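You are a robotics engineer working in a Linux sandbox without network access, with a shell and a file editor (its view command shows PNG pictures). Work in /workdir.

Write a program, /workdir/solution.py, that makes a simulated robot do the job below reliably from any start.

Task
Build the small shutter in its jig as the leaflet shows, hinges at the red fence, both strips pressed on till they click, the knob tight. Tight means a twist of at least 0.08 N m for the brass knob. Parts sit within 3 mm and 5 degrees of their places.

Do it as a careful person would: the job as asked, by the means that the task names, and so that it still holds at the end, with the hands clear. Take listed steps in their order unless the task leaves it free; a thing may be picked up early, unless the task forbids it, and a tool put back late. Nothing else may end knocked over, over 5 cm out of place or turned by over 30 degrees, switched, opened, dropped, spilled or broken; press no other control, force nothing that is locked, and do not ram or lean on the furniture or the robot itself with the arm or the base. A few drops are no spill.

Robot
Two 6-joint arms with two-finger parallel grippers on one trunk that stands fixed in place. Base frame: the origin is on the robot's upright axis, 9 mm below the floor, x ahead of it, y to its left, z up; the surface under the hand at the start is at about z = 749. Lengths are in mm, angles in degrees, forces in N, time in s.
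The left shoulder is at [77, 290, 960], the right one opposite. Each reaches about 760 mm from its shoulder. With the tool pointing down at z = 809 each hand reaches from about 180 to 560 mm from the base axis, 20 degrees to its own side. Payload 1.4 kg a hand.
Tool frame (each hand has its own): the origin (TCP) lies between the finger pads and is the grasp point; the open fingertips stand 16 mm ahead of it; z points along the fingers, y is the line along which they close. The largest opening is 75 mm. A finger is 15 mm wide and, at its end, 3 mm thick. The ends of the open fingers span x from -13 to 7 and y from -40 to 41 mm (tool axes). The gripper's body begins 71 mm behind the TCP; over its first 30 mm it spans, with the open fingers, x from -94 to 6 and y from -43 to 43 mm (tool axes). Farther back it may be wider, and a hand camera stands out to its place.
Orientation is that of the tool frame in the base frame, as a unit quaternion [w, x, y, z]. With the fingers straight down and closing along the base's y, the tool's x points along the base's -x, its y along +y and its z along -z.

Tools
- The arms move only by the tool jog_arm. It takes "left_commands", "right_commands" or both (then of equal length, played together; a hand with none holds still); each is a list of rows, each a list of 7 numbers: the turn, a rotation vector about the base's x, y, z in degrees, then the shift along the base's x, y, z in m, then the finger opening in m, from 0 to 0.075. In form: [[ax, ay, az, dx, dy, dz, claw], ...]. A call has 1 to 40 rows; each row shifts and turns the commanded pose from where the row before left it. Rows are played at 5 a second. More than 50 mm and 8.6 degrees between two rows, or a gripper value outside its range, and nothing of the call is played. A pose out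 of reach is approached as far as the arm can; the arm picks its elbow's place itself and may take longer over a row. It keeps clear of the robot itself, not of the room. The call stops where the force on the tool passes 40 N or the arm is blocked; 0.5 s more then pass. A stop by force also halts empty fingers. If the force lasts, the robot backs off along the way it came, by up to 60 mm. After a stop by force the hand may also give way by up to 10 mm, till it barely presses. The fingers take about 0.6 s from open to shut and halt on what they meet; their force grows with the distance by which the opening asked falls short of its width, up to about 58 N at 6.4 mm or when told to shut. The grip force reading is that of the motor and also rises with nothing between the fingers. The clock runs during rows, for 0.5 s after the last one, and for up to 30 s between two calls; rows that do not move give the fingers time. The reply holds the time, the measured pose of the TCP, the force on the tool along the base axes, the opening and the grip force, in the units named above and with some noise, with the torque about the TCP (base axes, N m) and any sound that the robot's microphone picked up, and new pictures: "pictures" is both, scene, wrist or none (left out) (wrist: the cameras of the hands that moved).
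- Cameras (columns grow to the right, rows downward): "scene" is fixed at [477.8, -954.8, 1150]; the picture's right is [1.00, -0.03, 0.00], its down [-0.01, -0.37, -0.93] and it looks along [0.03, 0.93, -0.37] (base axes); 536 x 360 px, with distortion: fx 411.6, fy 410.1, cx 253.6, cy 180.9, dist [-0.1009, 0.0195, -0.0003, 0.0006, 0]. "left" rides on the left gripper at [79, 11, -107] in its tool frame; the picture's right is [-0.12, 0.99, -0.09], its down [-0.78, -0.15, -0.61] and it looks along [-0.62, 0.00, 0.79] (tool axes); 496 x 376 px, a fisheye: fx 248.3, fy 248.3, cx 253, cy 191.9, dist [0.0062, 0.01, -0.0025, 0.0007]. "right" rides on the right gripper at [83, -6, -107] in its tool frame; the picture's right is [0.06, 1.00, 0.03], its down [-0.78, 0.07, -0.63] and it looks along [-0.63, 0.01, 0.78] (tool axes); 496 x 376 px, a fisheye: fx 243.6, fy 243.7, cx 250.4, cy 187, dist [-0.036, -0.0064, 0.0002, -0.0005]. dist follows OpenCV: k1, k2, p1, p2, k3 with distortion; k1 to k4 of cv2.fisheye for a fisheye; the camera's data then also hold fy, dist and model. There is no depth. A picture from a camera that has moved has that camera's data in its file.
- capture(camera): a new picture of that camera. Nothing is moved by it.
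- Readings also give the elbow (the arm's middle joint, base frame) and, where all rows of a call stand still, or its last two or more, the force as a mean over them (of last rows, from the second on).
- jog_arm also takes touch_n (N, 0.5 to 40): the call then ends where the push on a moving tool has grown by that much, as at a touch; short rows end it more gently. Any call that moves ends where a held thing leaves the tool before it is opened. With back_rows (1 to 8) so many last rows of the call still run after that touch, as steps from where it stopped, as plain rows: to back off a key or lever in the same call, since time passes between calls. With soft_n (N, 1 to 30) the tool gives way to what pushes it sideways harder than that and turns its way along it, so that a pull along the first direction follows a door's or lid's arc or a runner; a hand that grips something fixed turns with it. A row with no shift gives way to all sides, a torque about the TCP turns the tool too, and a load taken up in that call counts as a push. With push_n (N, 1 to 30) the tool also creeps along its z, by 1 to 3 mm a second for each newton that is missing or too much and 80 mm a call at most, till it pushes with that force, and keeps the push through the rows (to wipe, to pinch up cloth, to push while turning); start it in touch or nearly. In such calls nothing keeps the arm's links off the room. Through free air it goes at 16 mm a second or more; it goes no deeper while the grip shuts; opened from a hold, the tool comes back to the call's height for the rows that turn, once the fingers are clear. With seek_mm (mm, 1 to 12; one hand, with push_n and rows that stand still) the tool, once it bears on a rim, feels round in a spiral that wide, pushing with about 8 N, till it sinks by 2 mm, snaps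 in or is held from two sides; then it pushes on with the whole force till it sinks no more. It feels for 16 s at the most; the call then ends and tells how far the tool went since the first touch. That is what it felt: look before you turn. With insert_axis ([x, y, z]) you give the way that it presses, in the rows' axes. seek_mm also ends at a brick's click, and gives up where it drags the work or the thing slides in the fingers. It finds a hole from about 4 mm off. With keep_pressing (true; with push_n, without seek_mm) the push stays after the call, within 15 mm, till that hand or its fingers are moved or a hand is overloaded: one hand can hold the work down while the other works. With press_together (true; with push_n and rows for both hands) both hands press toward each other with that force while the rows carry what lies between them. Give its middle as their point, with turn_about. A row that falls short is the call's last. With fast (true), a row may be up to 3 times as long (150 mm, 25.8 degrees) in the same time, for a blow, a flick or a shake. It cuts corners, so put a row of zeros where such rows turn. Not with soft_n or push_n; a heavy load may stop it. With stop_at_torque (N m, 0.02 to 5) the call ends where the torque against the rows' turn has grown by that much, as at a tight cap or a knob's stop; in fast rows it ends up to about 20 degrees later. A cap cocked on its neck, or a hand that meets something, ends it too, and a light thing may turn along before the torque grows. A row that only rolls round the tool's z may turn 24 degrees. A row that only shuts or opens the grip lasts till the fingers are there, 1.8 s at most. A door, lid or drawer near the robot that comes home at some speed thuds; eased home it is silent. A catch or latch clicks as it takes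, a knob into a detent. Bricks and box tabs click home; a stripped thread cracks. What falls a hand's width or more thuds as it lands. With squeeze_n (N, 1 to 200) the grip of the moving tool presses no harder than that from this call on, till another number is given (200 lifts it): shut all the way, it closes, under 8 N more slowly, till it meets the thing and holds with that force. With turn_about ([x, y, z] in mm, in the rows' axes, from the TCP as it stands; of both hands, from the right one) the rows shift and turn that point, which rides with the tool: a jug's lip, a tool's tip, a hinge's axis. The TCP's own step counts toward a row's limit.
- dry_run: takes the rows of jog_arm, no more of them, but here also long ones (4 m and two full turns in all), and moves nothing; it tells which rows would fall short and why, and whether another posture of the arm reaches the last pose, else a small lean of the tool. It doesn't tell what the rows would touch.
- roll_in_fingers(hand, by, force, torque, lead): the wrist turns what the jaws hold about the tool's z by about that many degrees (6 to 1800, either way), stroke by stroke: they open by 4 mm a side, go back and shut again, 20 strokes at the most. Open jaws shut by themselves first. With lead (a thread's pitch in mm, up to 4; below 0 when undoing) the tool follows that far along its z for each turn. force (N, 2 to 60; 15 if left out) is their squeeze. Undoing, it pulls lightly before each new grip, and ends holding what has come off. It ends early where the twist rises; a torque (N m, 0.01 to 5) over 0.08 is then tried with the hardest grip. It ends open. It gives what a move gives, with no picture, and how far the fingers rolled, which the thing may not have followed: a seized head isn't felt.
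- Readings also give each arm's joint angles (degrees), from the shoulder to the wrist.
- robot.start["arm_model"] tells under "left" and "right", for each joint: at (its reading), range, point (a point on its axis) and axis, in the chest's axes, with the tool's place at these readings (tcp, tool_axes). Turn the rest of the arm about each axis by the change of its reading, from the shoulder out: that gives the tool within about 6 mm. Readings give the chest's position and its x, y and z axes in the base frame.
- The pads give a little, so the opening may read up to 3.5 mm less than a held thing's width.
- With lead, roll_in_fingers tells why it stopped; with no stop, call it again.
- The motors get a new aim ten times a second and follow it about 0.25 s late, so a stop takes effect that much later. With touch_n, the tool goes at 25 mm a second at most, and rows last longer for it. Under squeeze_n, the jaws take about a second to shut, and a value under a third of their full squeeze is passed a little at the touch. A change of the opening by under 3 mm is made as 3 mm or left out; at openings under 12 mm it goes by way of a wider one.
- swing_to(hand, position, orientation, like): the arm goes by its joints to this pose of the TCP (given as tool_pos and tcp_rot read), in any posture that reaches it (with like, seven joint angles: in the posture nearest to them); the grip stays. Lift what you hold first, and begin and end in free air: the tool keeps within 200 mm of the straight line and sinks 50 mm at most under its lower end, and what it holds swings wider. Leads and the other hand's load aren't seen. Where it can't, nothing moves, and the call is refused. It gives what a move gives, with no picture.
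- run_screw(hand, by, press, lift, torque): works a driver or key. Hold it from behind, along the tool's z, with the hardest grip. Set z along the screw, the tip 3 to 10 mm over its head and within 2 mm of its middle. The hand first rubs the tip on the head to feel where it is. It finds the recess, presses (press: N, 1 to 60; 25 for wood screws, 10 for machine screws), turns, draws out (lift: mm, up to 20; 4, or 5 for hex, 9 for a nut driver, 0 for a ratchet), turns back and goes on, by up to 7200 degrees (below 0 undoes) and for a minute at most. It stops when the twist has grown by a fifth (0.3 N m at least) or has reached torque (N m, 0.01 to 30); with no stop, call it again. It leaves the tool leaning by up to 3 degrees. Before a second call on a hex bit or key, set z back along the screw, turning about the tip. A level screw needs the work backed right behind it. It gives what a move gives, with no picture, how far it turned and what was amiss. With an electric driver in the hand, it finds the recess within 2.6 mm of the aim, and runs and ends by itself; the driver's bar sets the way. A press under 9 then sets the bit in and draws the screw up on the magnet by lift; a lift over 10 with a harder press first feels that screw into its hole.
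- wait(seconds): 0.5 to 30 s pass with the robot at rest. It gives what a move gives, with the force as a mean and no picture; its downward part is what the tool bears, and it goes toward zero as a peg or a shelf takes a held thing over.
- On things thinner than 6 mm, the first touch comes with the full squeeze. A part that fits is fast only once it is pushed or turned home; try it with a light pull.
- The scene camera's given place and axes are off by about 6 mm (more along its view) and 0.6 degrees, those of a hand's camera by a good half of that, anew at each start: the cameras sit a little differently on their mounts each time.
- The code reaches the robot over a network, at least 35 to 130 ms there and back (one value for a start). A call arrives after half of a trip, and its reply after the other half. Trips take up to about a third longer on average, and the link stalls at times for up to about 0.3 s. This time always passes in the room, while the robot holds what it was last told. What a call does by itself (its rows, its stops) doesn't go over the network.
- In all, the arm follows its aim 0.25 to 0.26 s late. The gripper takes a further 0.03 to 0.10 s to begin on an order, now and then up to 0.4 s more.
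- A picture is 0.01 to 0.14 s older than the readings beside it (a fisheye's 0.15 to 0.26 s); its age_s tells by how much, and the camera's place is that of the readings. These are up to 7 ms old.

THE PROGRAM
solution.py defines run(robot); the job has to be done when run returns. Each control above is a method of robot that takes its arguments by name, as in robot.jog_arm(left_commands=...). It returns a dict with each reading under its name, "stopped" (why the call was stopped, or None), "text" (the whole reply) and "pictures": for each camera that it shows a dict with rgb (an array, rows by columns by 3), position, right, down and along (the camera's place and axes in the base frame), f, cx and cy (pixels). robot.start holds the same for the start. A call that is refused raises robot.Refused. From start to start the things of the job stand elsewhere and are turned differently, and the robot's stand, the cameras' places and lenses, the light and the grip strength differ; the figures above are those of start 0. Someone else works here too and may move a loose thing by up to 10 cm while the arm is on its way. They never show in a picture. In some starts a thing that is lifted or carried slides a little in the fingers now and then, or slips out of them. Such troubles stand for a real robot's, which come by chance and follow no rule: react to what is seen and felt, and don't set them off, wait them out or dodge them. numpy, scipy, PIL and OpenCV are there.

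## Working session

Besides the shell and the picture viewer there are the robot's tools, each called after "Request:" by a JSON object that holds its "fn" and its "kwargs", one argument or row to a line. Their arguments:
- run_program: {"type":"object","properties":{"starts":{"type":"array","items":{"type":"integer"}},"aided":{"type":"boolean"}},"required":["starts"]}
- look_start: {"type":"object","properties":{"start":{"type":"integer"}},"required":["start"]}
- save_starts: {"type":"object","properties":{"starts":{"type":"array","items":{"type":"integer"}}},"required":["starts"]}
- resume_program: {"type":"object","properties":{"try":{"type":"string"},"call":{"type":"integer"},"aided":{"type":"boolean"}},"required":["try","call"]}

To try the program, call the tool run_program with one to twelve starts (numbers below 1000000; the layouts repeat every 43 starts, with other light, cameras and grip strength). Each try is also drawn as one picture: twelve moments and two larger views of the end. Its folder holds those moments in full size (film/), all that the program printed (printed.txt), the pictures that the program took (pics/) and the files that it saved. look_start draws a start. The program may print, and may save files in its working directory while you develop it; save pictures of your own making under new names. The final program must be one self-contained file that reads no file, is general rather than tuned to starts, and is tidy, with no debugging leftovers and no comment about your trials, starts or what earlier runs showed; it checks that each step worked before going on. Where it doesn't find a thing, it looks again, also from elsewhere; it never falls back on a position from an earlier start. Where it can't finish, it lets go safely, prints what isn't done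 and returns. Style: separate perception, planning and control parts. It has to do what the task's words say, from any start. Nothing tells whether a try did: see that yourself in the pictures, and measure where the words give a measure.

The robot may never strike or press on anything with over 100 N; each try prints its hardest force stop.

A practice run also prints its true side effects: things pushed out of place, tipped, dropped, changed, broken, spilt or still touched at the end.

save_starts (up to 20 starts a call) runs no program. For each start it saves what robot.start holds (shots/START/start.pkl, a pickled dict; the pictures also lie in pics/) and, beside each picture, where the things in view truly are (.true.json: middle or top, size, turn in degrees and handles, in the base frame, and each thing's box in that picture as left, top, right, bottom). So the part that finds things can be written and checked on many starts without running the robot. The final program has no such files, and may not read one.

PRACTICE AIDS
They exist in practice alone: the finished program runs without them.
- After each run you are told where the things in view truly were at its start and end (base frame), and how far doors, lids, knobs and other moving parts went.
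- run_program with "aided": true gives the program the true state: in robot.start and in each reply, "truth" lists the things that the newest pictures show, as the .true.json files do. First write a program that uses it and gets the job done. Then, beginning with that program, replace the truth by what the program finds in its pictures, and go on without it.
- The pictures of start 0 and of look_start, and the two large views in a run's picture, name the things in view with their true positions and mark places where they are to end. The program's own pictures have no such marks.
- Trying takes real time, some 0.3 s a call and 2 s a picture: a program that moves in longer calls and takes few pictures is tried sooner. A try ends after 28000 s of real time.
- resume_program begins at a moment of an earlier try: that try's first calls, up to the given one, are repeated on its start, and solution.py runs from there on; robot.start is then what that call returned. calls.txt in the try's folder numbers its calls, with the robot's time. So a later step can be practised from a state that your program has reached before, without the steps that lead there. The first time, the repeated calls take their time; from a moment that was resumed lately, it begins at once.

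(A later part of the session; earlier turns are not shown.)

```bash
cd /workdir && cat src/i_job.py && cat src/g_survey.py && grep -n "bench" src/*.py tools/*.py && cat tools/plan.py
```

```text
class Job:
    """Works through the leaflet. After any trouble it goes on from what is then known about the bench."""
    MOVES_PER_PART = 30

    def __init__(self, robot):
        self.robot, self.scene = robot, Scene(robot.start)
        self.arms = {hand: Arm(robot, self.scene, hand) for hand in HANDS}
        self.survey = Survey(self.scene, self.arms, robot.start)
        self.handling = Handling(self.scene, self.arms, self.survey)
        self.steps = leaflet_steps(self.scene)
        self.seats = [seat for step in self.steps for seat in step]
        self.misses = self.misses_at_grasp = 0
        self.fallen, self.presses = [], []

    def build(self):
        self.survey.find_kit()
        for step in self.steps:
            self.misses = 0
            for _ in range(self.MOVES_PER_PART * len(step)):
                if all(seat.done for seat in step):
                    break
                self.attempt(self.advance, step)
            else:
                raise Trouble('too many tries at one step')

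    def attempt(self, action, *arguments):
        try:
            action(*arguments)
        except (Trouble, self.robot.Refused) as trouble:
            trace('!trouble', trouble)
            self.misses += 1
            for thing in self.scene.known():
                if thing is getattr(trouble, 'thing', None) or thing.held and thing.parent.gap < 1.5:
                    self.forget(thing)
            for arm in self.arms.values():
                if arm.opening == 0 and all(thing.parent is not arm.tool for thing in self.scene.things):
                    arm.grip(arm.tool.gap + 14)
            self.handling.back_off()

    def forget(self, thing):
        self.fallen += [thing] * thing.held
        self.scene.attach(thing, self.scene.table)
        thing.found = False
        for seat in self.seats:
            if seat.thing is thing:
                seat.thing, seat.fast = None, False

    def recover(self, thing, step):
        """Finds a thing again. It may have fallen into a seat, and stays there if that is one of this step's."""
        seats = [seat for seat in self.seats if seat.kind == thing.kind and not seat.thing]
        self.survey.search(thing, [thing.pose] + [self.scene.jig.pose @ seat.resting for seat in seats])
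        if thing.kind.endswith(('rail', 'slat', 'strip')) and thing.pose[2, 2] < 0:
            self.scene.relabel(thing, turn('x', 180))
        for seat, symmetry in itertools.product(seats, symmetries(thing.kind)):
            if seat in step and seat.holds(thing, thing.pose @ symmetry):
                self.scene.relabel(thing, symmetry)
                return self.handling.accept(thing, seat)

    def in_the_way(self, thing):
        """Whether a loose thing lies in or on the jig."""
        jig = self.scene.jig
        return (np.abs((inv(jig.pose) @ thing.pose)[:2, 3]) < jig.half[:2]).all()

    def advance(self, step):
        """Does the next thing that a step needs."""
        for thing in self.scene.things:
            if not thing.found:
                return self.recover(thing, step)
        for seat in step:
            if seat.thing and not seat.done:
                return self.handling.tighten(seat) if seat.kind == 'knob' else self.fasten(seat)
        seated = [seat.thing for seat in self.seats]
        pairs = [(thing, seat) for seat in step if not seat.thing
                 for thing in self.scene.all(seat.kind) if thing not in seated]
        knob = self.scene.all('knob')[0], self.seats[-1]
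        held = [pair for pair in pairs + [knob] if pair[0].held]
        if knob not in pairs and held in ([], [knob]):
            transfer = Transfer(self.scene, *knob)
            move = (held or self.in_the_way(knob[0]) or not transfer.direct()) and transfer.by_stopover()
            if move:
                return self.make(move)
        regrasp = held and self.misses - self.misses_at_grasp == 3
        moves = [Transfer(self.scene, *pair, self.misses).best(regrasp) for pair in held or pairs]
        trace('moves', [round(m.cost, 1) if m else None for m in moves])
        if any(moves):
            return self.make(min(filter(None, moves), key=lambda move: (not self.in_the_way(move.thing), move.cost)))
        if held:
            raise Trouble('nowhere to put the %s' % held[0][0].kind)
        drags = [plan_drag(self.scene, thing, hand) for thing in dict(pairs) for hand in HANDS]
        if not any(drags):
            raise Trouble('the %s is out of reach' % pairs[0][0].kind)
        drag = min(filter(None, drags), key=lambda plan: plan.cost)
        return self.handling.drag(drag.thing, drag)

    def fasten(self, seat):
        """Presses a strip on. One that won't click is put on anew, and the other way up if it has had a fall."""
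        self.presses.append(seat)
        count = self.presses.count(seat) % 3
        if count:
            return self.handling.press(seat, (14, 19, 24) if count == 1 else (22, 28))
        if seat.thing in self.fallen:
            self.scene.relabel(seat.thing, turn('x', 180))
        seat.thing = None

    def make(self, move):
        trace('move', move.thing.kind, move.cost, move.thing.held, move.take.hand, move.put.hand, bool(move.passing), move.seated)
        if move.passing or not move.thing.held:
            self.misses_at_grasp, self.handling.watch.places = self.misses, []
        if not move.thing.held:
            self.handling.take(move.thing, move.take)
        elif move.passing:
            self.handling.pass_on(move.thing, *move.passing)
        elif move.seated:
            self.handling.insert(move.thing, move.put, move.seat)
        else:
            self.handling.set_down(move.thing, move.put)

    def inspect(self):
        """Takes a last look at the work. A part that isn't seen in its seat doesn't count."""
        scene, watch = self.scene, self.handling.watch
        things = [seat.thing for seat in self.seats if seat.thing]
        matches = dict.fromkeys(things, Match())
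        for hand in HANDS * bool(things):
            if watch.post(hand, scene.jig, [scene.jig.pose @ shift(y=y) for y in (-STILE_Y, STILE_Y)]):
                seen = scene.track(self.arms[hand].look(), [scene.jig] + things)
                matches = {thing: match + seen[thing] for thing, match in matches.items()}
            self.survey.park(hand)
        trace('inspected', ' '.join('%d/%d' % (m.seen, m.total) for m in matches.values()))
        for thing, match in matches.items():
            if match.total > (130 if 'stile' in thing.kind else 30) and match.share < 0.25:
                self.forget(thing)

    def finish(self):
        """Leaves the hands empty and clear of the work, and tells what isn't done."""
        for thing in self.scene.things:
            if thing.held:
                self.attempt(self.handling.abandon, thing)
        self.attempt(self.inspect)
        for hand in HANDS * 2:
            self.attempt(self.survey.park, hand)
        undone = [seat.name for seat in self.seats if not seat.done]
        print('Not done: %s.' % ', '.join(undone) if undone else 'The shutter is built.')


def run(robot):
    job = Job(robot)
    try:
        job.build()
    except (Trouble, robot.Refused) as trouble:
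        print('Giving up: %s.' % trouble)
    job.finish()


# ======================================================================================================================
# The job: getting to know the bench, then part after part
# ======================================================================================================================


class Survey:
    """Moves the cameras about till the things that aren't known are found."""

    def __init__(self, scene, arms, start):
        self.scene, self.arms, self.finder = scene, arms, Finder(scene)
        joints = {hand: tool.joints for hand, tool in scene.tools.items()}
        self.views = [View(hand, start['pictures'][hand], joints, dict.fromkeys(HANDS, OPEN)) for hand in HANDS]
        for view in self.views:
            scene.calibrate_mount(view)
        self.lookouts, self.places = {hand: Lookout(scene, hand) for hand in HANDS}, []

    def look_from(self, hand, route):
        if route:
            self.arms[hand].travel(route, OPEN)
            self.views.append(self.arms[hand].look())
        return bool(route)

    def resume(self):
        """Returns the belief about the arms from older views to the present."""
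        self.scene.enter(self.views[-1])

    def park(self, hand):
        """Takes an arm out of the other's way."""
        space, arm = Space(self.scene, hand), self.arms[hand]
        for inward in (-40, -25, -10, 0):
            joints = posture(hand, inward, 270, 970)
            if space.room(joints, enough=40) >= 40 or not inward:
                if np.abs(joints - arm.tool.joints).max() > 3:
                    arm.travel(space.route(joints))
                return

    def first_look(self):
        """Finds the jig from high postures close to the trunk. Till the leaflet is seen, a large one is assumed."""
        scene, leaflet = self.scene, self.scene.all('leaflet')[0]
        for inward, reach, height in ((0, 300, 985), (28, 320, 985), (15, 240, 985), (30, 260, 960), (12, 350, 965)):
            for hand in sorted(HANDS, key=lambda hand: abs(scene.tools[hand].pose[1, 3])):
                if self.look_from(hand, Space(scene, hand).route(posture(hand, inward, reach, height))):
                    scene.calibrate_mount(self.views[-1])
            if inward:
                prior = scene.save()
                self.finder.jig(self.views, prior)
                if scene.jig.found:
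                    self.finder.refit(self.views, prior, 3)
                    scene.put(leaflet, scene.jig, shift(y=190), np.zeros(6))
                    self.finder.leaflet(self.views)
                self.resume()
                if scene.jig.found:
                    return prior
        raise Trouble("the jig wasn't found")

    def cover(self, points, wanted, most):
        """Takes new views, with whichever hand is nearer, till each of the points was seen well enough."""
        seen = np.zeros(len(points))
        for _ in range(most):
            lacking = (wanted - seen).clip(0)
            if lacking.mean() < 0.1 * wanted:
                break
            side = np.average(np.tanh(points[:, 1] / 100), weights=lacking)
            for hand in HANDS[::1 if side > 0 else -1]:
                lookout = self.lookouts[hand]
                if self.look_from(hand, lookout.route(points, lacking, self.places)):
                    camera = self.scene.cameras[hand].pose
                    seen += lookout.worth(camera[None], points)[0]
                    self.places.append(camera[:3, 3])
                    break

    def bench(self):
        """Points on the part of the bench where the kit is laid out."""
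        x, y = np.meshgrid(np.arange(-560, 561, 56.0), np.arange(-130, 300, 52.0))
        return apply(self.scene.jig.pose, np.c_[x.ravel(), y.ravel(), 0 * x.ravel() + 20])

    def around(self, place, reach):
        x, y = np.meshgrid(*[np.linspace(-reach, reach, 7) + middle for middle in place[:2]])
        return apply(self.scene.table.pose, np.c_[x.ravel(), y.ravel(), 0 * x.ravel() + 20])

    def find_kit(self):
        """Looks over the bench, from more and more places, till all of the kit is found."""
        scene, finder = self.scene, self.finder
        prior = self.first_look()

        def missing(*kinds):
            return [thing for thing in scene.all(*kinds) if not thing.found]

        def find_parts(*method):
            parts = missing('stile', 'strip', 'rail')
            if parts:
                finder.parts(self.views, parts, *method)
            if any(thing.found for thing in parts):
                finder.refit(self.views, prior, 2)

        for attempt, most in enumerate((10, 6, 6, 6)):
            self.cover(self.bench(), 1.3, most)
            middle = apply(scene.jig.pose, [0, 100, 0])
            finder.refit(self.views, prior, 4)
            finder.leaflet(self.views)
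            for _ in range(2):
                find_parts(Plan, bar_pattern, 0.6)
            if missing('rack'):
                finder.rack(self.views)
            find_parts(EdgePlan, frame_pattern, 0.7)
            for thing in missing('stile', 'strip', 'rail') * (attempt > 0):
                finder.stray(self.views, thing, middle, 650)
            finder.rest()
            if missing('knob'):
                finder.knob(self.views, middle, 500 if attempt < 2 else 650, may_lie=attempt > 1)
            self.resume()
            trace('!survey', len(self.views), {thing.kind for thing in missing('')})
            if not missing(''):
                return scene.mark_bench()
        raise Trouble("the %s wasn't found" % missing('')[0].kind)

    def search(self, thing, likely):
        """Looks for a thing, which may be at one of the likely poses, around its last place and then all over the bench.

        Each wide look is followed by a close one at what was most like the thing.
        """
        scene, finder = self.scene, self.finder
        self.views, self.places = [], self.places[-6:]

        def look(points, wanted, most):
            count, middle, thing.found = len(self.views), points.mean(0), False
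            self.cover(points, wanted, most)
            if not self.views:
                raise Trouble('no place to look from')
            for view in self.views[count:]:
                scene.track(view, [known for known in scene.known() if known.kind not in FITTINGS[1:]])
            finder.refit_rack(self.views)
            reach = np.abs(points - middle).max() + thing.half[0] + 30
            if thing.kind == 'knob':
                finder.knob(self.views, middle, reach, may_lie=True)
            else:
                finder.stray(self.views, thing, middle, reach, likely)
            self.resume()
            trace('!search', thing.kind, len(self.views), thing.found, thing.pose[:3, 3].round(), thing.pose[2, :3])

        near = self.around(thing.pose[:3, 3], 110 + thing.half[0] / 2)
        for wide in ((near, 2.5, 4), (near, 2.5, 3), (self.bench(), 1.3, 8)):
            look(*wide)
            if finder.lead is not None:
                look(self.around(finder.lead, 10 + thing.half[0] / 2), 5, 3)
            if thing.found:
                return
        raise Trouble("the %s wasn't found" % thing.kind)
src/b_perception.py:225:    """All that is believed about the bench and the arms, with one covariance; its first number is the kit's size."""
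src/b_perception.py:243:        self.jig, self.bench = self.all('jig')[0], None
src/b_perception.py:251:    def mark_bench(self):
src/b_perception.py:252:        """Notes the outline of all that is known, in the jig's frame: within it there surely is bench."""
src/b_perception.py:254:        self.bench = points[ConvexHull(points[:, :2]).vertices]
src/b_perception.py:280:        """How an earlier belief about the arms, the bench and the kit's size pulls at each number of the state."""
src/c_finder.py:133:    """Finds things whose place isn't known: guesses from plans of the bench, each tested on the pictures."""
src/c_finder.py:159:        """Whether a part is believed to be sunk in the bench or in another part."""
src/c_finder.py:245:        """Which points are on the bench, in front of the leaflet and, if so asked, not on a known part."""
src/c_finder.py:331:        """How high the known things rise above the bench at these places."""
src/d_planning.py:10:# The window at the bench's left end, in the frame of the jig, which is screwed to the bench.
src/d_planning.py:145:        While a thing's place isn't known, it stays high above the bench.
src/e_transfer.py:291:        """Poses in which the thing, turned by flat, would lie free on the bench among the kit, or on top of the jig."""
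src/e_transfer.py:300:        cv2.fillConvexPoly(free, cv2.convexHull(cells(scene.bench)), 1)
src/g_survey.py:4:# The job: getting to know the bench, then part after part
src/g_survey.py:74:    def bench(self):
src/g_survey.py:75:        """Points on the part of the bench where the kit is laid out."""
src/g_survey.py:84:        """Looks over the bench, from more and more places, till all of the kit is found."""
src/g_survey.py:99:            self.cover(self.bench(), 1.3, most)
src/g_survey.py:116:                return scene.mark_bench()
src/g_survey.py:120:        """Looks for a thing, which may be at one of the likely poses, around its last place and then all over the bench.
src/g_survey.py:144:        for wide in ((near, 2.5, 4), (near, 2.5, 3), (self.bench(), 1.3, 8)):
src/i_job.py:4:    """Works through the leaflet. After any trouble it goes on from what is then known about the bench."""
tools/dev.py:44:    sc.scale=d['scale']; sc.doubt=_grow(sc,d['doubt'].astype(float)); sc.grey=d['grey']; sc.bench=d.get('bench')
tools/devhooks.py:20:    return dict(bench=sc.bench, scale=sc.scale, doubt=sc.doubt.astype(np.float32), nodes=nodes, leaflet=sc.all('leaflet')[0].shape.half[0], grey=dict(sc.grey))
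tools/devhooks.py:59:    sc.bench = d.get('bench')
tools/devhooks.py:60:    if sc.bench is None: sc.mark_bench()
tools/lay.py:15:    Finder(sc).rest(); sc.mark_bench(); return sc
"""plan.py layouts: runs the job's planning on stored beliefs with ideal handling"""
exec(open('/workdir/tools/dev.py').read())
class H:
    def __init__(s,sc): s.sc=sc; s.watch=SimpleNamespace(); s.log=[]
    def take(s,t,h):
        tool=s.sc.tools[h.hand]; L=[] if t.held else plan_lift(t,t.pose[:3,:3]@h.way*h.rise); tool.joints=tool.joints_for(h.tool(h.pose,h.rise)); t.parent,t.local=tool,inv(h.grasp)
        if len(L)>1:
            J=np.array([tool.joints_for(l@h.tool(h.pose)) for l in L]); sp=Space(s.sc,h.hand); s.log.append('[OUT j%s r%s]'%(joint_room(J).round(),[round(sp.room(j,h.width,floor=False)) for j in J if np.isfinite(j).all()])); tool.joints=J[-1]
    def park(s):
        for h in HANDS:
            if not any(t.parent is s.sc.tools[h] for t in s.sc.things): s.sc.tools[h].joints=posture(h,-40,270,970)
    def pass_on(s,t,g,k):
        s.take(t,k); s.park(); s.log.append('>' if g.way@k.way>.5 else 'x>')
        if os.environ.get('V'): print('pass',[(h.hand,apply(h.grasp,[0,0,16]).round(),h.grasp[:3,2].round(2),h.grasp[0,0].round(1),s.sc.tools[h.hand].joints_for(h.tool(h.pose)).round()) for h in (g,k)])
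    def set_down(s,t,h): t.parent,t.local=s.sc.table,inv(s.sc.table.pose)@h.pose; s.park(); s.log.append('_')
    def insert(s,t,h,seat):
        s.log.append('FLIP'*bool((inv(seat.pose)@h.pose)[2,2]<0)+' '); t.parent,t.local=s.sc.jig,seat.resting; seat.thing=t; s.park()
    def drag(s,t,p): t.local=t.local@p.outcome; s.log.append('DRAG%s%.0f '%(p.hand[0],norm(p.pull)))
    def press(s,seat,f): seat.fast=bool(plan_press(s.sc,seat,15)); s.log.append('NOPRESS'*(not seat.fast))
    def tighten(s,seat): seat.fast=True; s.log.append('stroke%d'%len(plan_stroke(s.sc,seat,46)[1]))
def simulate(sc):
    j=Job.__new__(Job); j.scene=sc; j.handling=h=H(sc); j.steps=leaflet_steps(sc); j.seats=sum(j.steps,[]); j.misses=j.misses_at_grasp=0; j.fallen=[]; j.presses=[]; make=j.make
    def mk(m):
        if not m.thing.held: h.log.append('%s%.0f'%(m.thing.kind[:2],m.cost))
        make(m)
    j.make=mk
    for step in j.steps:
        for k in range(6*len(step)):
            if all(s.done for s in step): break
            try: j.advance(step)
            except Trouble as e: h.log.append('!'); j.misses+=1
        else: h.log.append(' FAILED'); break
    return ''.join(h.log)
if __name__=='__main__':
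  for s in sys.argv[1:]:
    if os.path.exists(f'/workdir/data/scene_{s}.pkl'): t0=time.time(); print(s,simulate(layout(int(s))),'%.0fs'%(time.time()-t0),flush=True)
```

```bash
cd /workdir && cat src/h_handling.py
```

```text
LYING, PUSHED = [1.0, 1.0, 0.15, 0.1, 0.05, 0.4], [7, 7, 0.15, 0.1, 0.05, 3]
STEADY, SLIPPED = [0.15, 0.03, 0.15, 0.1, 0.15, 0.03], [4, 0.03, 3, 0.3, 4, 0.03]
SEATED, ASKEW = [0.4, 0.3, 0.2, 0.3, 0.1, 0.1], [3, 3, 5, 5, 3, 2]


def clicked(arm):
    return 'snap' in arm.heard or 'click' in arm.heard


class Watch:
    """Looks at the thing being handled."""

    def __init__(self, scene, arms, survey):
        self.scene, self.arms, self.survey, self.places = scene, arms, survey, []

    def post(self, hand, thing, poses, postures=()):
        """Brings a hand to a new place from where it sees a thing at the poses, past the other arm in the postures."""
        spine = np.outer([-1, -0.9, -0.5, 0, 0.5, 0.9, 1], [thing.half[0] + 8, 0, 0])
        points = np.vstack([apply(pose, spine) for pose in poses])
        route = self.survey.lookouts[hand].route(points, unlike=self.places, others=postures)
        if route:
            self.arms[hand].travel(route, OPEN)
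            self.places.append(self.scene.cameras[hand].pose[:3, 3])
        return [hand] if route else []

    def views(self, hands, but):
        """New views, tied to the jig and to what sits in it."""
        scene, views = self.scene, [self.arms[hand].look() for hand in hands]
        fixed = [thing for thing in scene.known() if thing.parent is scene.jig and thing.kind not in FITTINGS]
        for view in views:
            matches = scene.track(view, [scene.jig] + [thing for thing in fixed if thing is not but])
            trace('fixed', view.hand, ' '.join('%d/%d' % (m.seen, m.total) for m in matches.values()))
        return views

    def decide(self, views, thing, beliefs):
        """Fits saved beliefs about a thing to the views; keeps the first unless a later one is clearly better."""
        scene, best = self.scene, None
        for belief in beliefs:
            scene.restore(belief)
            was = thing.local
            match = sum((scene.track(view, [thing])[thing] for view in views), Match())
            trace('sight', thing.kind, match.counts.round(), to_twist(inv(was) @ thing.local))
            if not best or match.score > best[0].score + 3 + 0.06 * match.total and match.share > best[0].share + 0.02:
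                best = match, scene.save()
        scene.restore(best[1])
        return best[0]

    def sight(self, thing, hands):
        """Looks whether a thing is near where it is believed to be. A held part whose ends aren't seen may have slid."""
        scene, views, beliefs = self.scene, self.views(hands, thing), []
        for spread in (STEADY, SLIPPED) if thing.held else (LYING, PUSHED):
            scene.loosen(thing, spread, thing.parent.pose if thing.held else level_frame(thing.pose))
            beliefs.append(scene.save())
        match = self.decide(views, thing, beliefs)
        if not (thing.held and match.body and match.ends_amiss):
            return match
        for slid in np.outer(np.arange(10, 0.7 * thing.half[0], 10), (-1, 1)).ravel():
            scene.restore(beliefs[1])
            thing.local = thing.local @ shift(slid)
            beliefs.append(scene.save())
        return self.decide(views, thing, beliefs)

    def sits(self, thing, seat, hands):
        """Looks whether a part that was let go has come to sit in its seat; if it doesn't seem to, also from elsewhere."""
        scene, views, left_at = self.scene, [], inv(self.scene.jig.pose) @ thing.pose
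        for hand in (None, hands[-1], hands[0]):
            if hand:
                self.survey.park(OTHER[hand])
            views += self.views(self.post(hand, thing, [seat.pose]) if hand else hands, thing)
            beliefs = []
            for local, spread in ((seat.resting, SEATED), (left_at, ASKEW)):
                scene.put(thing, scene.jig, local, spread)
                beliefs.append(scene.save())
            match = self.decide(views, thing, beliefs)
            trace('!' * bool(hand) + 'sits', seat.name, match.counts.round(), end_offsets(thing, scene.jig.pose @ seat.resting).ravel().round(1))
            if match.share > 0.45 and seat.holds(thing, thing.pose):
                return True
        if match.share < 0.6:
            raise Lost(thing)
        return False


class Handling:
    """Takes, carries and puts things, with a look before and after each move."""
    TIGHT = 0.15

    def __init__(self, scene, arms, survey):
        self.scene, self.arms, self.survey, self.watch = scene, arms, survey, Watch(scene, arms, survey)

    def hover(self, hand, poses, opening=None):
        """Travels to the first of the tool poses that the arm can take freely, or else to the last.

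        At full stretch, the higher of them are taken a little farther in.
        """
        arm, space, poses = self.arms[hand], Space(self.scene, hand), list(poses)
        inward = unit((SHOULDER[hand] - poses[-1][:3, 3]) * [1, 1, 0])
        for pose in poses:
            if not arm.tool.joints_for(pose)[2] > 48:
                pose = shift(*0.25 * inward * (pose - poses[-1])[2, 3]) @ pose
            joints = arm.tool.joints_for(pose)
            if joint_room(joints) > 1 and space.room(joints, opening, 8) >= 8:
                break
        arm.travel(space.route(arm.reaching(pose), opening), opening)

    def confirm(self, thing, hand):
        match = self.watch.sight(thing, [hand])
        if match.ends_amiss or match.total > 8 and match.share < (0.6 if thing.kind == 'knob' else 0.5):
            raise Lost(thing)

    def feel(self, thing, hold):
        """Checks by the opening of the fingers that they have the thing."""
        gap = self.scene.tools[hold.hand].gap
        if not max(hold.width - 4.5 - 9 * (thing.kind == 'knob'), 1.5) < gap < hold.width + 2.5:
            trace('!gap', gap, hold.width)
            raise Lost(thing)

    def take(self, thing, hold):
        arm, leaning = self.arms[hold.hand], inv(thing.pose) @ hold.pose

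        def tool(back=0.0):
            return thing.pose @ shift(*hold.way * back) @ leaning @ hold.grasp

        def short():
            return (inv(thing.pose) @ (arm.tool.pose - tool()))[:3, 3] @ hold.way

        self.survey.park(OTHER[hold.hand])
        self.hover(hold.hand, map(tool, (90, 60, hold.rise)), OPEN)
        self.confirm(thing, hold.hand)
        arm.settle(tool(hold.depth + 14), 2.5, 4, hold.opening)
        self.confirm(thing, hold.hand)
        arm.settle(tool(hold.depth + 9), 1.5)
        arm.glide(tool())
        trace('down', short(), to_twist(inv(tool()) @ arm.tool.pose))
        if 0.7 + 0.15 * hold.depth < abs(short()) < 9:
            arm.settle(tool(), 2.5, 0.7 + 0.15 * hold.depth)
        if short() > 0.6 * hold.depth:
            trace('!short', short())
            raise Lost(thing)
        arm.grip(0)
        trace('gripped', arm.tool.gap, hold.width, to_twist(inv(tool()) @ arm.tool.pose))
        self.feel(thing, hold)
        lift = plan_lift(thing, thing.pose[:3, :3] @ hold.way * hold.rise)
        self.clasp(thing, hold, tool())
        arm.glide(*lift @ arm.tool.pose, stride=8)
        self.feel(thing, hold)

    def clasp(self, thing, hold, aimed):
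        """Takes in that the fingers have shut on a thing, which centres it and turns it parallel to the pads."""
        scene, tool = self.scene, self.scene.tools[hold.hand]
        lean = norm(to_twist(inv(hold.tool(thing.pose)) @ aimed)[3:])
        scene.attach(thing, tool)
        thing.local = from_twist(to_twist(inv(tool.pose) @ aimed) * [1, 0, 1, 0, 1, 0]) @ inv(hold.grasp)
        scene.loosen(thing, [0.5, 0.4, 0.5 + lean / 8, 0.3, 0.7, 0.3], tool.pose)
        scene.loosen(thing, [0, 0, 0, 0.8 + lean / 4, 0, 0])

    def let_go(self, thing, hold, clear=14):
        arm = self.arms[hold.hand]
        arm.grip(hold.opening)
        arm.rise(hold.depth + clear, thing.pose[:3, :3] @ hold.way)

    def pass_on(self, thing, giving, taking):
        giver, taker = self.arms[giving.hand], self.arms[taking.hand]
        self.survey.park(taking.hand)
        self.hover(giving.hand, [giving.tool(giving.pose)])
        giver.settle(giving.tool(giving.pose), 5, 5)
        self.hover(taking.hand, [taking.tool(thing.pose, Meeting.APPROACH)], taking.opening)
        self.feel(thing, giving)
        self.watch.sight(thing, [taking.hand, giving.hand])
        taker.settle(taking.tool(thing.pose, 30), 3)
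        taker.glide(taking.tool(thing.pose), stride=5)
        taker.grip(0)
        trace('taken', taker.tool.gap, to_twist(inv(taking.tool(thing.pose)) @ taker.tool.pose))
        if abs(taker.tool.gap + 1 - taking.width) > 2.5:
            self.let_go(thing, taking, 30)
            raise Trouble('the %s was not passed on' % thing.kind)
        self.clasp(thing, taking, taking.tool(thing.pose))
        self.let_go(thing, giving, 30)
        self.scene.loosen(thing, [2, 0, 2, 0, 1.5, 0], taker.tool.pose)
        self.survey.park(giving.hand)
        self.feel(thing, taking)

    def set_down(self, thing, hold):
        scene, arm = self.scene, self.arms[hold.hand]
        self.survey.park(OTHER[hold.hand])
        self.hover(hold.hand, [hold.tool(hold.pose, back) for back in (50, hold.rise)])
        self.feel(thing, hold)
        self.watch.sight(thing, [hold.hand])
        self.feel(thing, hold)
        arm.settle(shift(z=14) @ hold.pose @ inv(thing.local), 2.5)
        arm.glide(shift(z=-2) @ hold.pose @ inv(thing.local))
        trace('set down', to_twist(inv(hold.pose) @ thing.pose))
        scene.put(thing, scene.table, inv(scene.table.pose) @ hold.pose, np.zeros(6))
        scene.loosen(thing, [3, 3, 0.3, 0.1, 0.1, 1.5], level_frame(thing.pose))
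        self.let_go(thing, hold)

    def drag(self, thing, plan):
        """Draws a part nearer with the fingertips hooked over its far edge."""
        arm = self.arms[plan.hand]
        self.survey.park(OTHER[plan.hand])
        self.hover(plan.hand, [shift(z=rise) @ thing.pose @ plan.touch for rise in (80, 50, 30)], 0)
        self.confirm(thing, plan.hand)
        arm.settle(shift(z=18) @ thing.pose @ plan.touch, 3)
        self.confirm(thing, plan.hand)
        touch, force = thing.pose @ plan.touch, np.array([0, 0, -2.5])
        arm.glide(touch)
        arm.glide(touch, force=force)
        arm.glide(shift(*plan.pull) @ touch, stride=6, force=force + 1.5 * unit(plan.pull))
        trace('!dragged', plan.pull, (arm.tool.pose - touch)[:3, 3], arm.reply[plan.hand + '_contact_force'])
        thing.local = thing.local @ plan.outcome
        arm.rise(45)
        thing.found = False

    def line_up(self, thing, hold, seat, step, eyes):
        """Brings a held part to a pose against its seat."""
        for _ in range(4):
            self.arms[hold.hand].settle(seat.pose @ step @ inv(thing.local), 1.2)
            self.feel(thing, hold)
            self.watch.sight(thing, eyes)
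            error = norm(end_offsets(thing, seat.pose @ step) * [1, 1, 0.2]).max()
            trace('lined', error, end_offsets(thing, seat.pose @ step).ravel(), self.scene.spread(thing, self.scene.jig))
            if error < 1.5:
                return
        if error > 3.5:
            raise Trouble('the %s could not be lined up' % seat.name)

    def lower(self, thing, arm, seat, way, eyes):
        """Lowers a part that is lined up into its seat, and tells whether it went in."""
        def tool(step, deeper=0.0):
            return seat.pose @ shift(z=-deeper) @ step @ inv(thing.local)

        def too_high():
            trace('inserted', end_offsets(thing, seat.pose @ way[-1]).ravel())
            return end_offsets(thing, seat.pose @ way[-1])[:, 2].max()

        if seat.pegged:
            arm.glide(tool(way[0], seat.HOVER + 1))
            if not arm.feel_in(tool(way[0], seat.HOVER + 0.5)):
                return False
        arm.glide(*map(tool, way[1:]))
        for deeper in (2, 5):
            if too_high() > 2:
                arm.shake(arm.reaching(tool(way[-1], deeper)))
        self.watch.sight(thing, eyes)
        trace('in', seat.name, arm.hand, end_offsets(thing, seat.pose @ way[-1]).ravel().round(1))
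        return too_high() < (7 if thing.kind == 'knob' else 4.5)

    def insert(self, thing, hold, seat):
        scene, arm, alike = self.scene, self.arms[hold.hand], symmetries(thing.kind)
        lean, turned = divmod(hold.which, len(alike))
        way = seat.way_in(seat.leans[lean])
        scene.relabel(thing, inv(alike[turned]))
        hold.way, arm.heard = np.array([0, 0, 1]), ''
        self.survey.park(OTHER[hold.hand])
        self.hover(hold.hand, [seat.pose @ way[0] @ shift(z=back) @ inv(thing.local) for back in (25, 12, 0)])
        self.feel(thing, hold)
        lowest = arm.reaching(seat.pose @ way[-1] @ inv(thing.local))
        eyes = self.watch.post(OTHER[hold.hand], thing, [thing.pose, seat.pose], [lowest]) + [hold.hand]
        self.watch.sight(thing, eyes)
        self.line_up(thing, hold, seat, way[0], eyes)
        if not self.lower(thing, arm, seat, way, eyes):
            arm.glide(seat.pose @ way[0] @ inv(thing.local), stride=5)
            scene.loosen(thing, np.multiply(SLIPPED, 0.5), arm.tool.pose)
            raise Trouble("the %s didn't go in" % seat.name)
        scene.attach(thing, scene.table)
        self.let_go(thing, hold)
        self.hover(hold.hand, [shift(z=rise) @ arm.tool.pose for rise in (70, 45, 20, 0)], OPEN)
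        if not self.watch.sits(thing, seat, eyes):
            scene.attach(thing, scene.table)
            raise Trouble('the %s sits askew' % seat.name)
        self.accept(thing, seat, 'strip' in seat.kind and clicked(arm))

    def accept(self, thing, seat, fast=False):
        self.scene.attach(thing, self.scene.jig)
        self.scene.constrain(thing, self.scene.jig, seat.resting, SEATED)
        seat.thing, seat.fast = thing, fast

    def press(self, seat, forces, opening=15):
        """Presses on the middle of a strip, harder and harder, till it clicks."""
        plan = plan_press(self.scene, seat, opening)
        if not plan:
            raise Trouble("the %s can't be reached to press it" % seat.name)
        arm, touch = self.arms[plan[0]], plan[1]
        self.survey.park(OTHER[arm.hand])
        self.hover(arm.hand, [seat.pose @ shift(z=rise) @ touch for rise in (60, 40, 30)], OPEN)
        self.watch.views([arm.hand], None)
        arm.settle(seat.pose @ shift(z=18) @ touch, 2, opening=opening)
        arm.glide(seat.pose @ touch)
        arm.heard = ''
        for force in forces:
            arm.push(np.array([0, 0, -force]))
            seat.fast = clicked(arm)
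            if seat.fast:
                break
        trace('!pressed', seat.name, force, seat.fast)
        arm.rise(30)
        if not seat.fast:
            raise Trouble("the %s didn't click" % seat.name)

    def stroke(self, arm, poses, friction, warily):
        """Turns the knob through the poses, in small steps once it is stiff. Gives the twist that it then bears, or 0."""
        stiff = []
        while len(poses) and len(stiff) < 5:
            count = 1 if stiff or warily else 5
            twist, poses = arm.twist(poses[:count]) - friction, poses[count:]
            if arm.reply['stopped']:
                break
            stiff = stiff + [twist] if twist > self.TIGHT / 2 else []
        trace('stroke', np.round(stiff, 2))
        return np.mean(stiff[-4:]) if len(stiff) > 2 else 0

    def tighten(self, seat, opening=46):
        """Screws the knob down stroke by stroke, till it bears enough twist beyond the friction of the bare wrist.

        The fingers squeeze so lightly that they slip before the thread is harmed, and harder only if they slip too soon.
        """
        hand, stroke = plan_stroke(self.scene, seat, opening)
        if len(stroke) < 5:
            raise Trouble("the knob can't be reached to turn it")
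        arm, squeeze, warily = self.arms[hand], 20, False
        self.survey.park(OTHER[hand])
        self.hover(hand, [seat.pose @ shift(z=rise) @ stroke[0] for rise in (60, 40, 25)], OPEN)
        self.watch.views([hand], seat.thing)
        poses = seat.pose @ stroke
        arm.settle(shift(z=20) @ poses[0], 3, opening=opening)
        arm.settle(poses[0], 2, 2)
        friction = np.mean([arm.twist(leg) for leg in np.array_split(poses[1:], 7)])
        for _ in range(500 // len(poses)):
            arm.travel([arm.reaching(pose) for pose in poses[norm((poses - arm.tool.pose)[:, :3, 0]).argmin()::-1]])
            arm.settle(poses[0], 1.5, 2)
            if abs(arm.grip(0, squeeze) - 2 * seat.thing.half[0]) > 10:
                raise Lost(seat.thing)
            twist = self.stroke(arm, poses[1:], friction, warily)
            tight, warily, squeeze = twist > self.TIGHT, arm.reply['stopped'], min(squeeze + 12 * (twist > 0), 56)
            arm.grip(opening)
            if tight:
                break
        trace('!tightened', hand, len(stroke), _, friction, squeeze, twist)
        arm.rise(25)
        self.hover(hand, [shift(z=rise) @ arm.tool.pose for rise in (40, 20, 0)], OPEN)
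        seat.fast = tight
        seat.fast = self.watch.sits(seat.thing, seat, [hand]) and tight
        if not seat.fast:
            raise Trouble("the knob didn't come tight")

    def abandon(self, thing):
        """Lowers a held thing onto whatever is below it and lets go."""
        arm = self.arms[thing.parent.hand]
        space, low = Space(self.scene, arm.hand), arm.tool.pose
        for pose in shift(z=-np.arange(0, 350, 2)) @ low:
            joints = arm.tool.joints_for(pose)
            if joint_room(joints) < 0 or space.room(joints, enough=1) < 0:
                break
            low = pose
        arm.glide(low, stride=8)
        self.scene.attach(thing, self.scene.table)
        arm.grip(arm.tool.gap + 14)
        arm.rise(50)

    def back_off(self):
        """Lifts each hand that is close to something."""
        for hand, arm in self.arms.items():
            if Space(self.scene, hand).room(arm.tool.joints, enough=12) < 12:
                arm.rise(40)
```

```bash
cd /workdir; sed -n 220,262p src/b_perception.py; grep -n "ConvexHull" src/*.py; sed -n 238,256p src/c_finder.py; cat tools/ed.py
```

```text
    def __add__(self, other):
        return Match(self.counts + other.counts)


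class Scene:
    """All that is believed about the bench and the arms, with one covariance; its first number is the kit's size."""

    def __init__(self, start):
        self.scale, self.doubt, self.nodes = 1.0, np.array([[0.025 ** 2]]), []
        self.random = np.random.default_rng(0)
        self.table = Node(self, None, shift(z=740.0), [0, 0, 9, 0, 0, 0])
        self.tools, self.cameras, self.lenses, self.grey = {}, {}, {}, dict.fromkeys(HANDS, 0.0)
        for hand in HANDS:
            picture = start['pictures'][hand]
            joints, given = read_joints(hand, start), shift(*picture['position'])
            given[:3, :3] = Rotation.from_matrix(np.c_[picture['right'], picture['down'], picture['along']]).as_matrix()
            mount = inv(forward(hand, joints)) @ given
            self.tools[hand] = Tool(self, hand, joints, palm_shape(mount))
            self.cameras[hand] = Node(self, self.tools[hand], mount, [2.5, 2.5, 3.5, 0.2, 0.2, 0.2])
            self.lenses[hand] = Lens(picture)
        first_joints = [tool.block.start for tool in self.tools.values()]
        self.doubt[np.ix_(first_joints, first_joints)] += SHARED_SWING_ERROR ** 2
        self.things = [Thing(self, kind) for kind in list(SHAPES) + ['cross rail'] + ['slat'] * 7]
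        self.jig, self.bench = self.all('jig')[0], None

    def all(self, *kinds):
        return [thing for thing in self.things if thing.kind.endswith(kinds)]

    def known(self):
        return [thing for thing in self.things if thing.found]

    def mark_bench(self):
        """Notes the outline of all that is known, in the jig's frame: within it there surely is bench."""
        points = np.vstack([apply(inv(self.jig.pose) @ thing.body()[1], thing.shape.points) for thing in self.known()])
        self.bench = points[ConvexHull(points[:, :2]).vertices]

    # ---- the filter

    def enrol(self, node, spread):
        block = slice(len(self.doubt), len(self.doubt) + len(spread))
        self.doubt = np.pad(self.doubt, (0, len(spread)))
        self.doubt[block, block] = np.diag(np.square(spread))
        self.nodes.append(node)
src/a_geometry.py:12:from scipy.spatial import ConvexHull
src/a_geometry.py:159:        self.faces.append(np.unique(ConvexHull(corners).equations.round(5), axis=0))
src/b_perception.py:254:        self.bench = points[ConvexHull(points[:, :2]).vertices]
        trace('refit', *['%d/%d' % (result[0].seen, result[0].total) for result in results])
        overall, belief = max(results, key=lambda result: result[0].score)
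        scene.restore(belief)
        scene.nudge(scene.doubt @ pull)
        return overall

    def unexplained(self, points, parts=True):
        """Which points are on the bench, in front of the leaflet and, if so asked, not on a known part."""
        on_jig = apply(inv(self.scene.jig.pose), points)
        free = (np.abs(on_jig[..., 0]) < 680) & (on_jig[..., 1] > -260) & (on_jig[..., 1] < 560)
        for thing in self.scene.known():
            local = apply(inv(thing.pose), points)
            if thing.kind == 'leaflet':
                free &= (local[..., 1] < 0) | (np.abs(local[..., 0]) > thing.half[0] + 0.1 * local[..., 1])
            elif parts and thing.kind not in FITTINGS:
                local = apply(inv(thing.pose), points * [1, 1, 0] + [0, 0, thing.pose[2, 3]])
                free &= (np.abs(local) > thing.half + 5).any(-1)
        return free

import glob
def sub(f,a,b,n=1):
    p=glob.glob(f'/workdir/src/{f}_*.py')[0]; s=open(p).read(); assert s.count(a)>=1,('missing',a[:60]); assert n!=1 or s.count(a)==1,('multi',a[:60]); open(p,'w').write(s.replace(a,b))
def span(f,a,z,b):
    p=glob.glob(f'/workdir/src/{f}_*.py')[0]; s=open(p).read(); assert s.count(a)==1,('count',s.count(a),a); i=s.index(a); j=s.index(z,i+len(a)) if z else len(s); open(p,'w').write(s[:i]+b+s[j:])
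```

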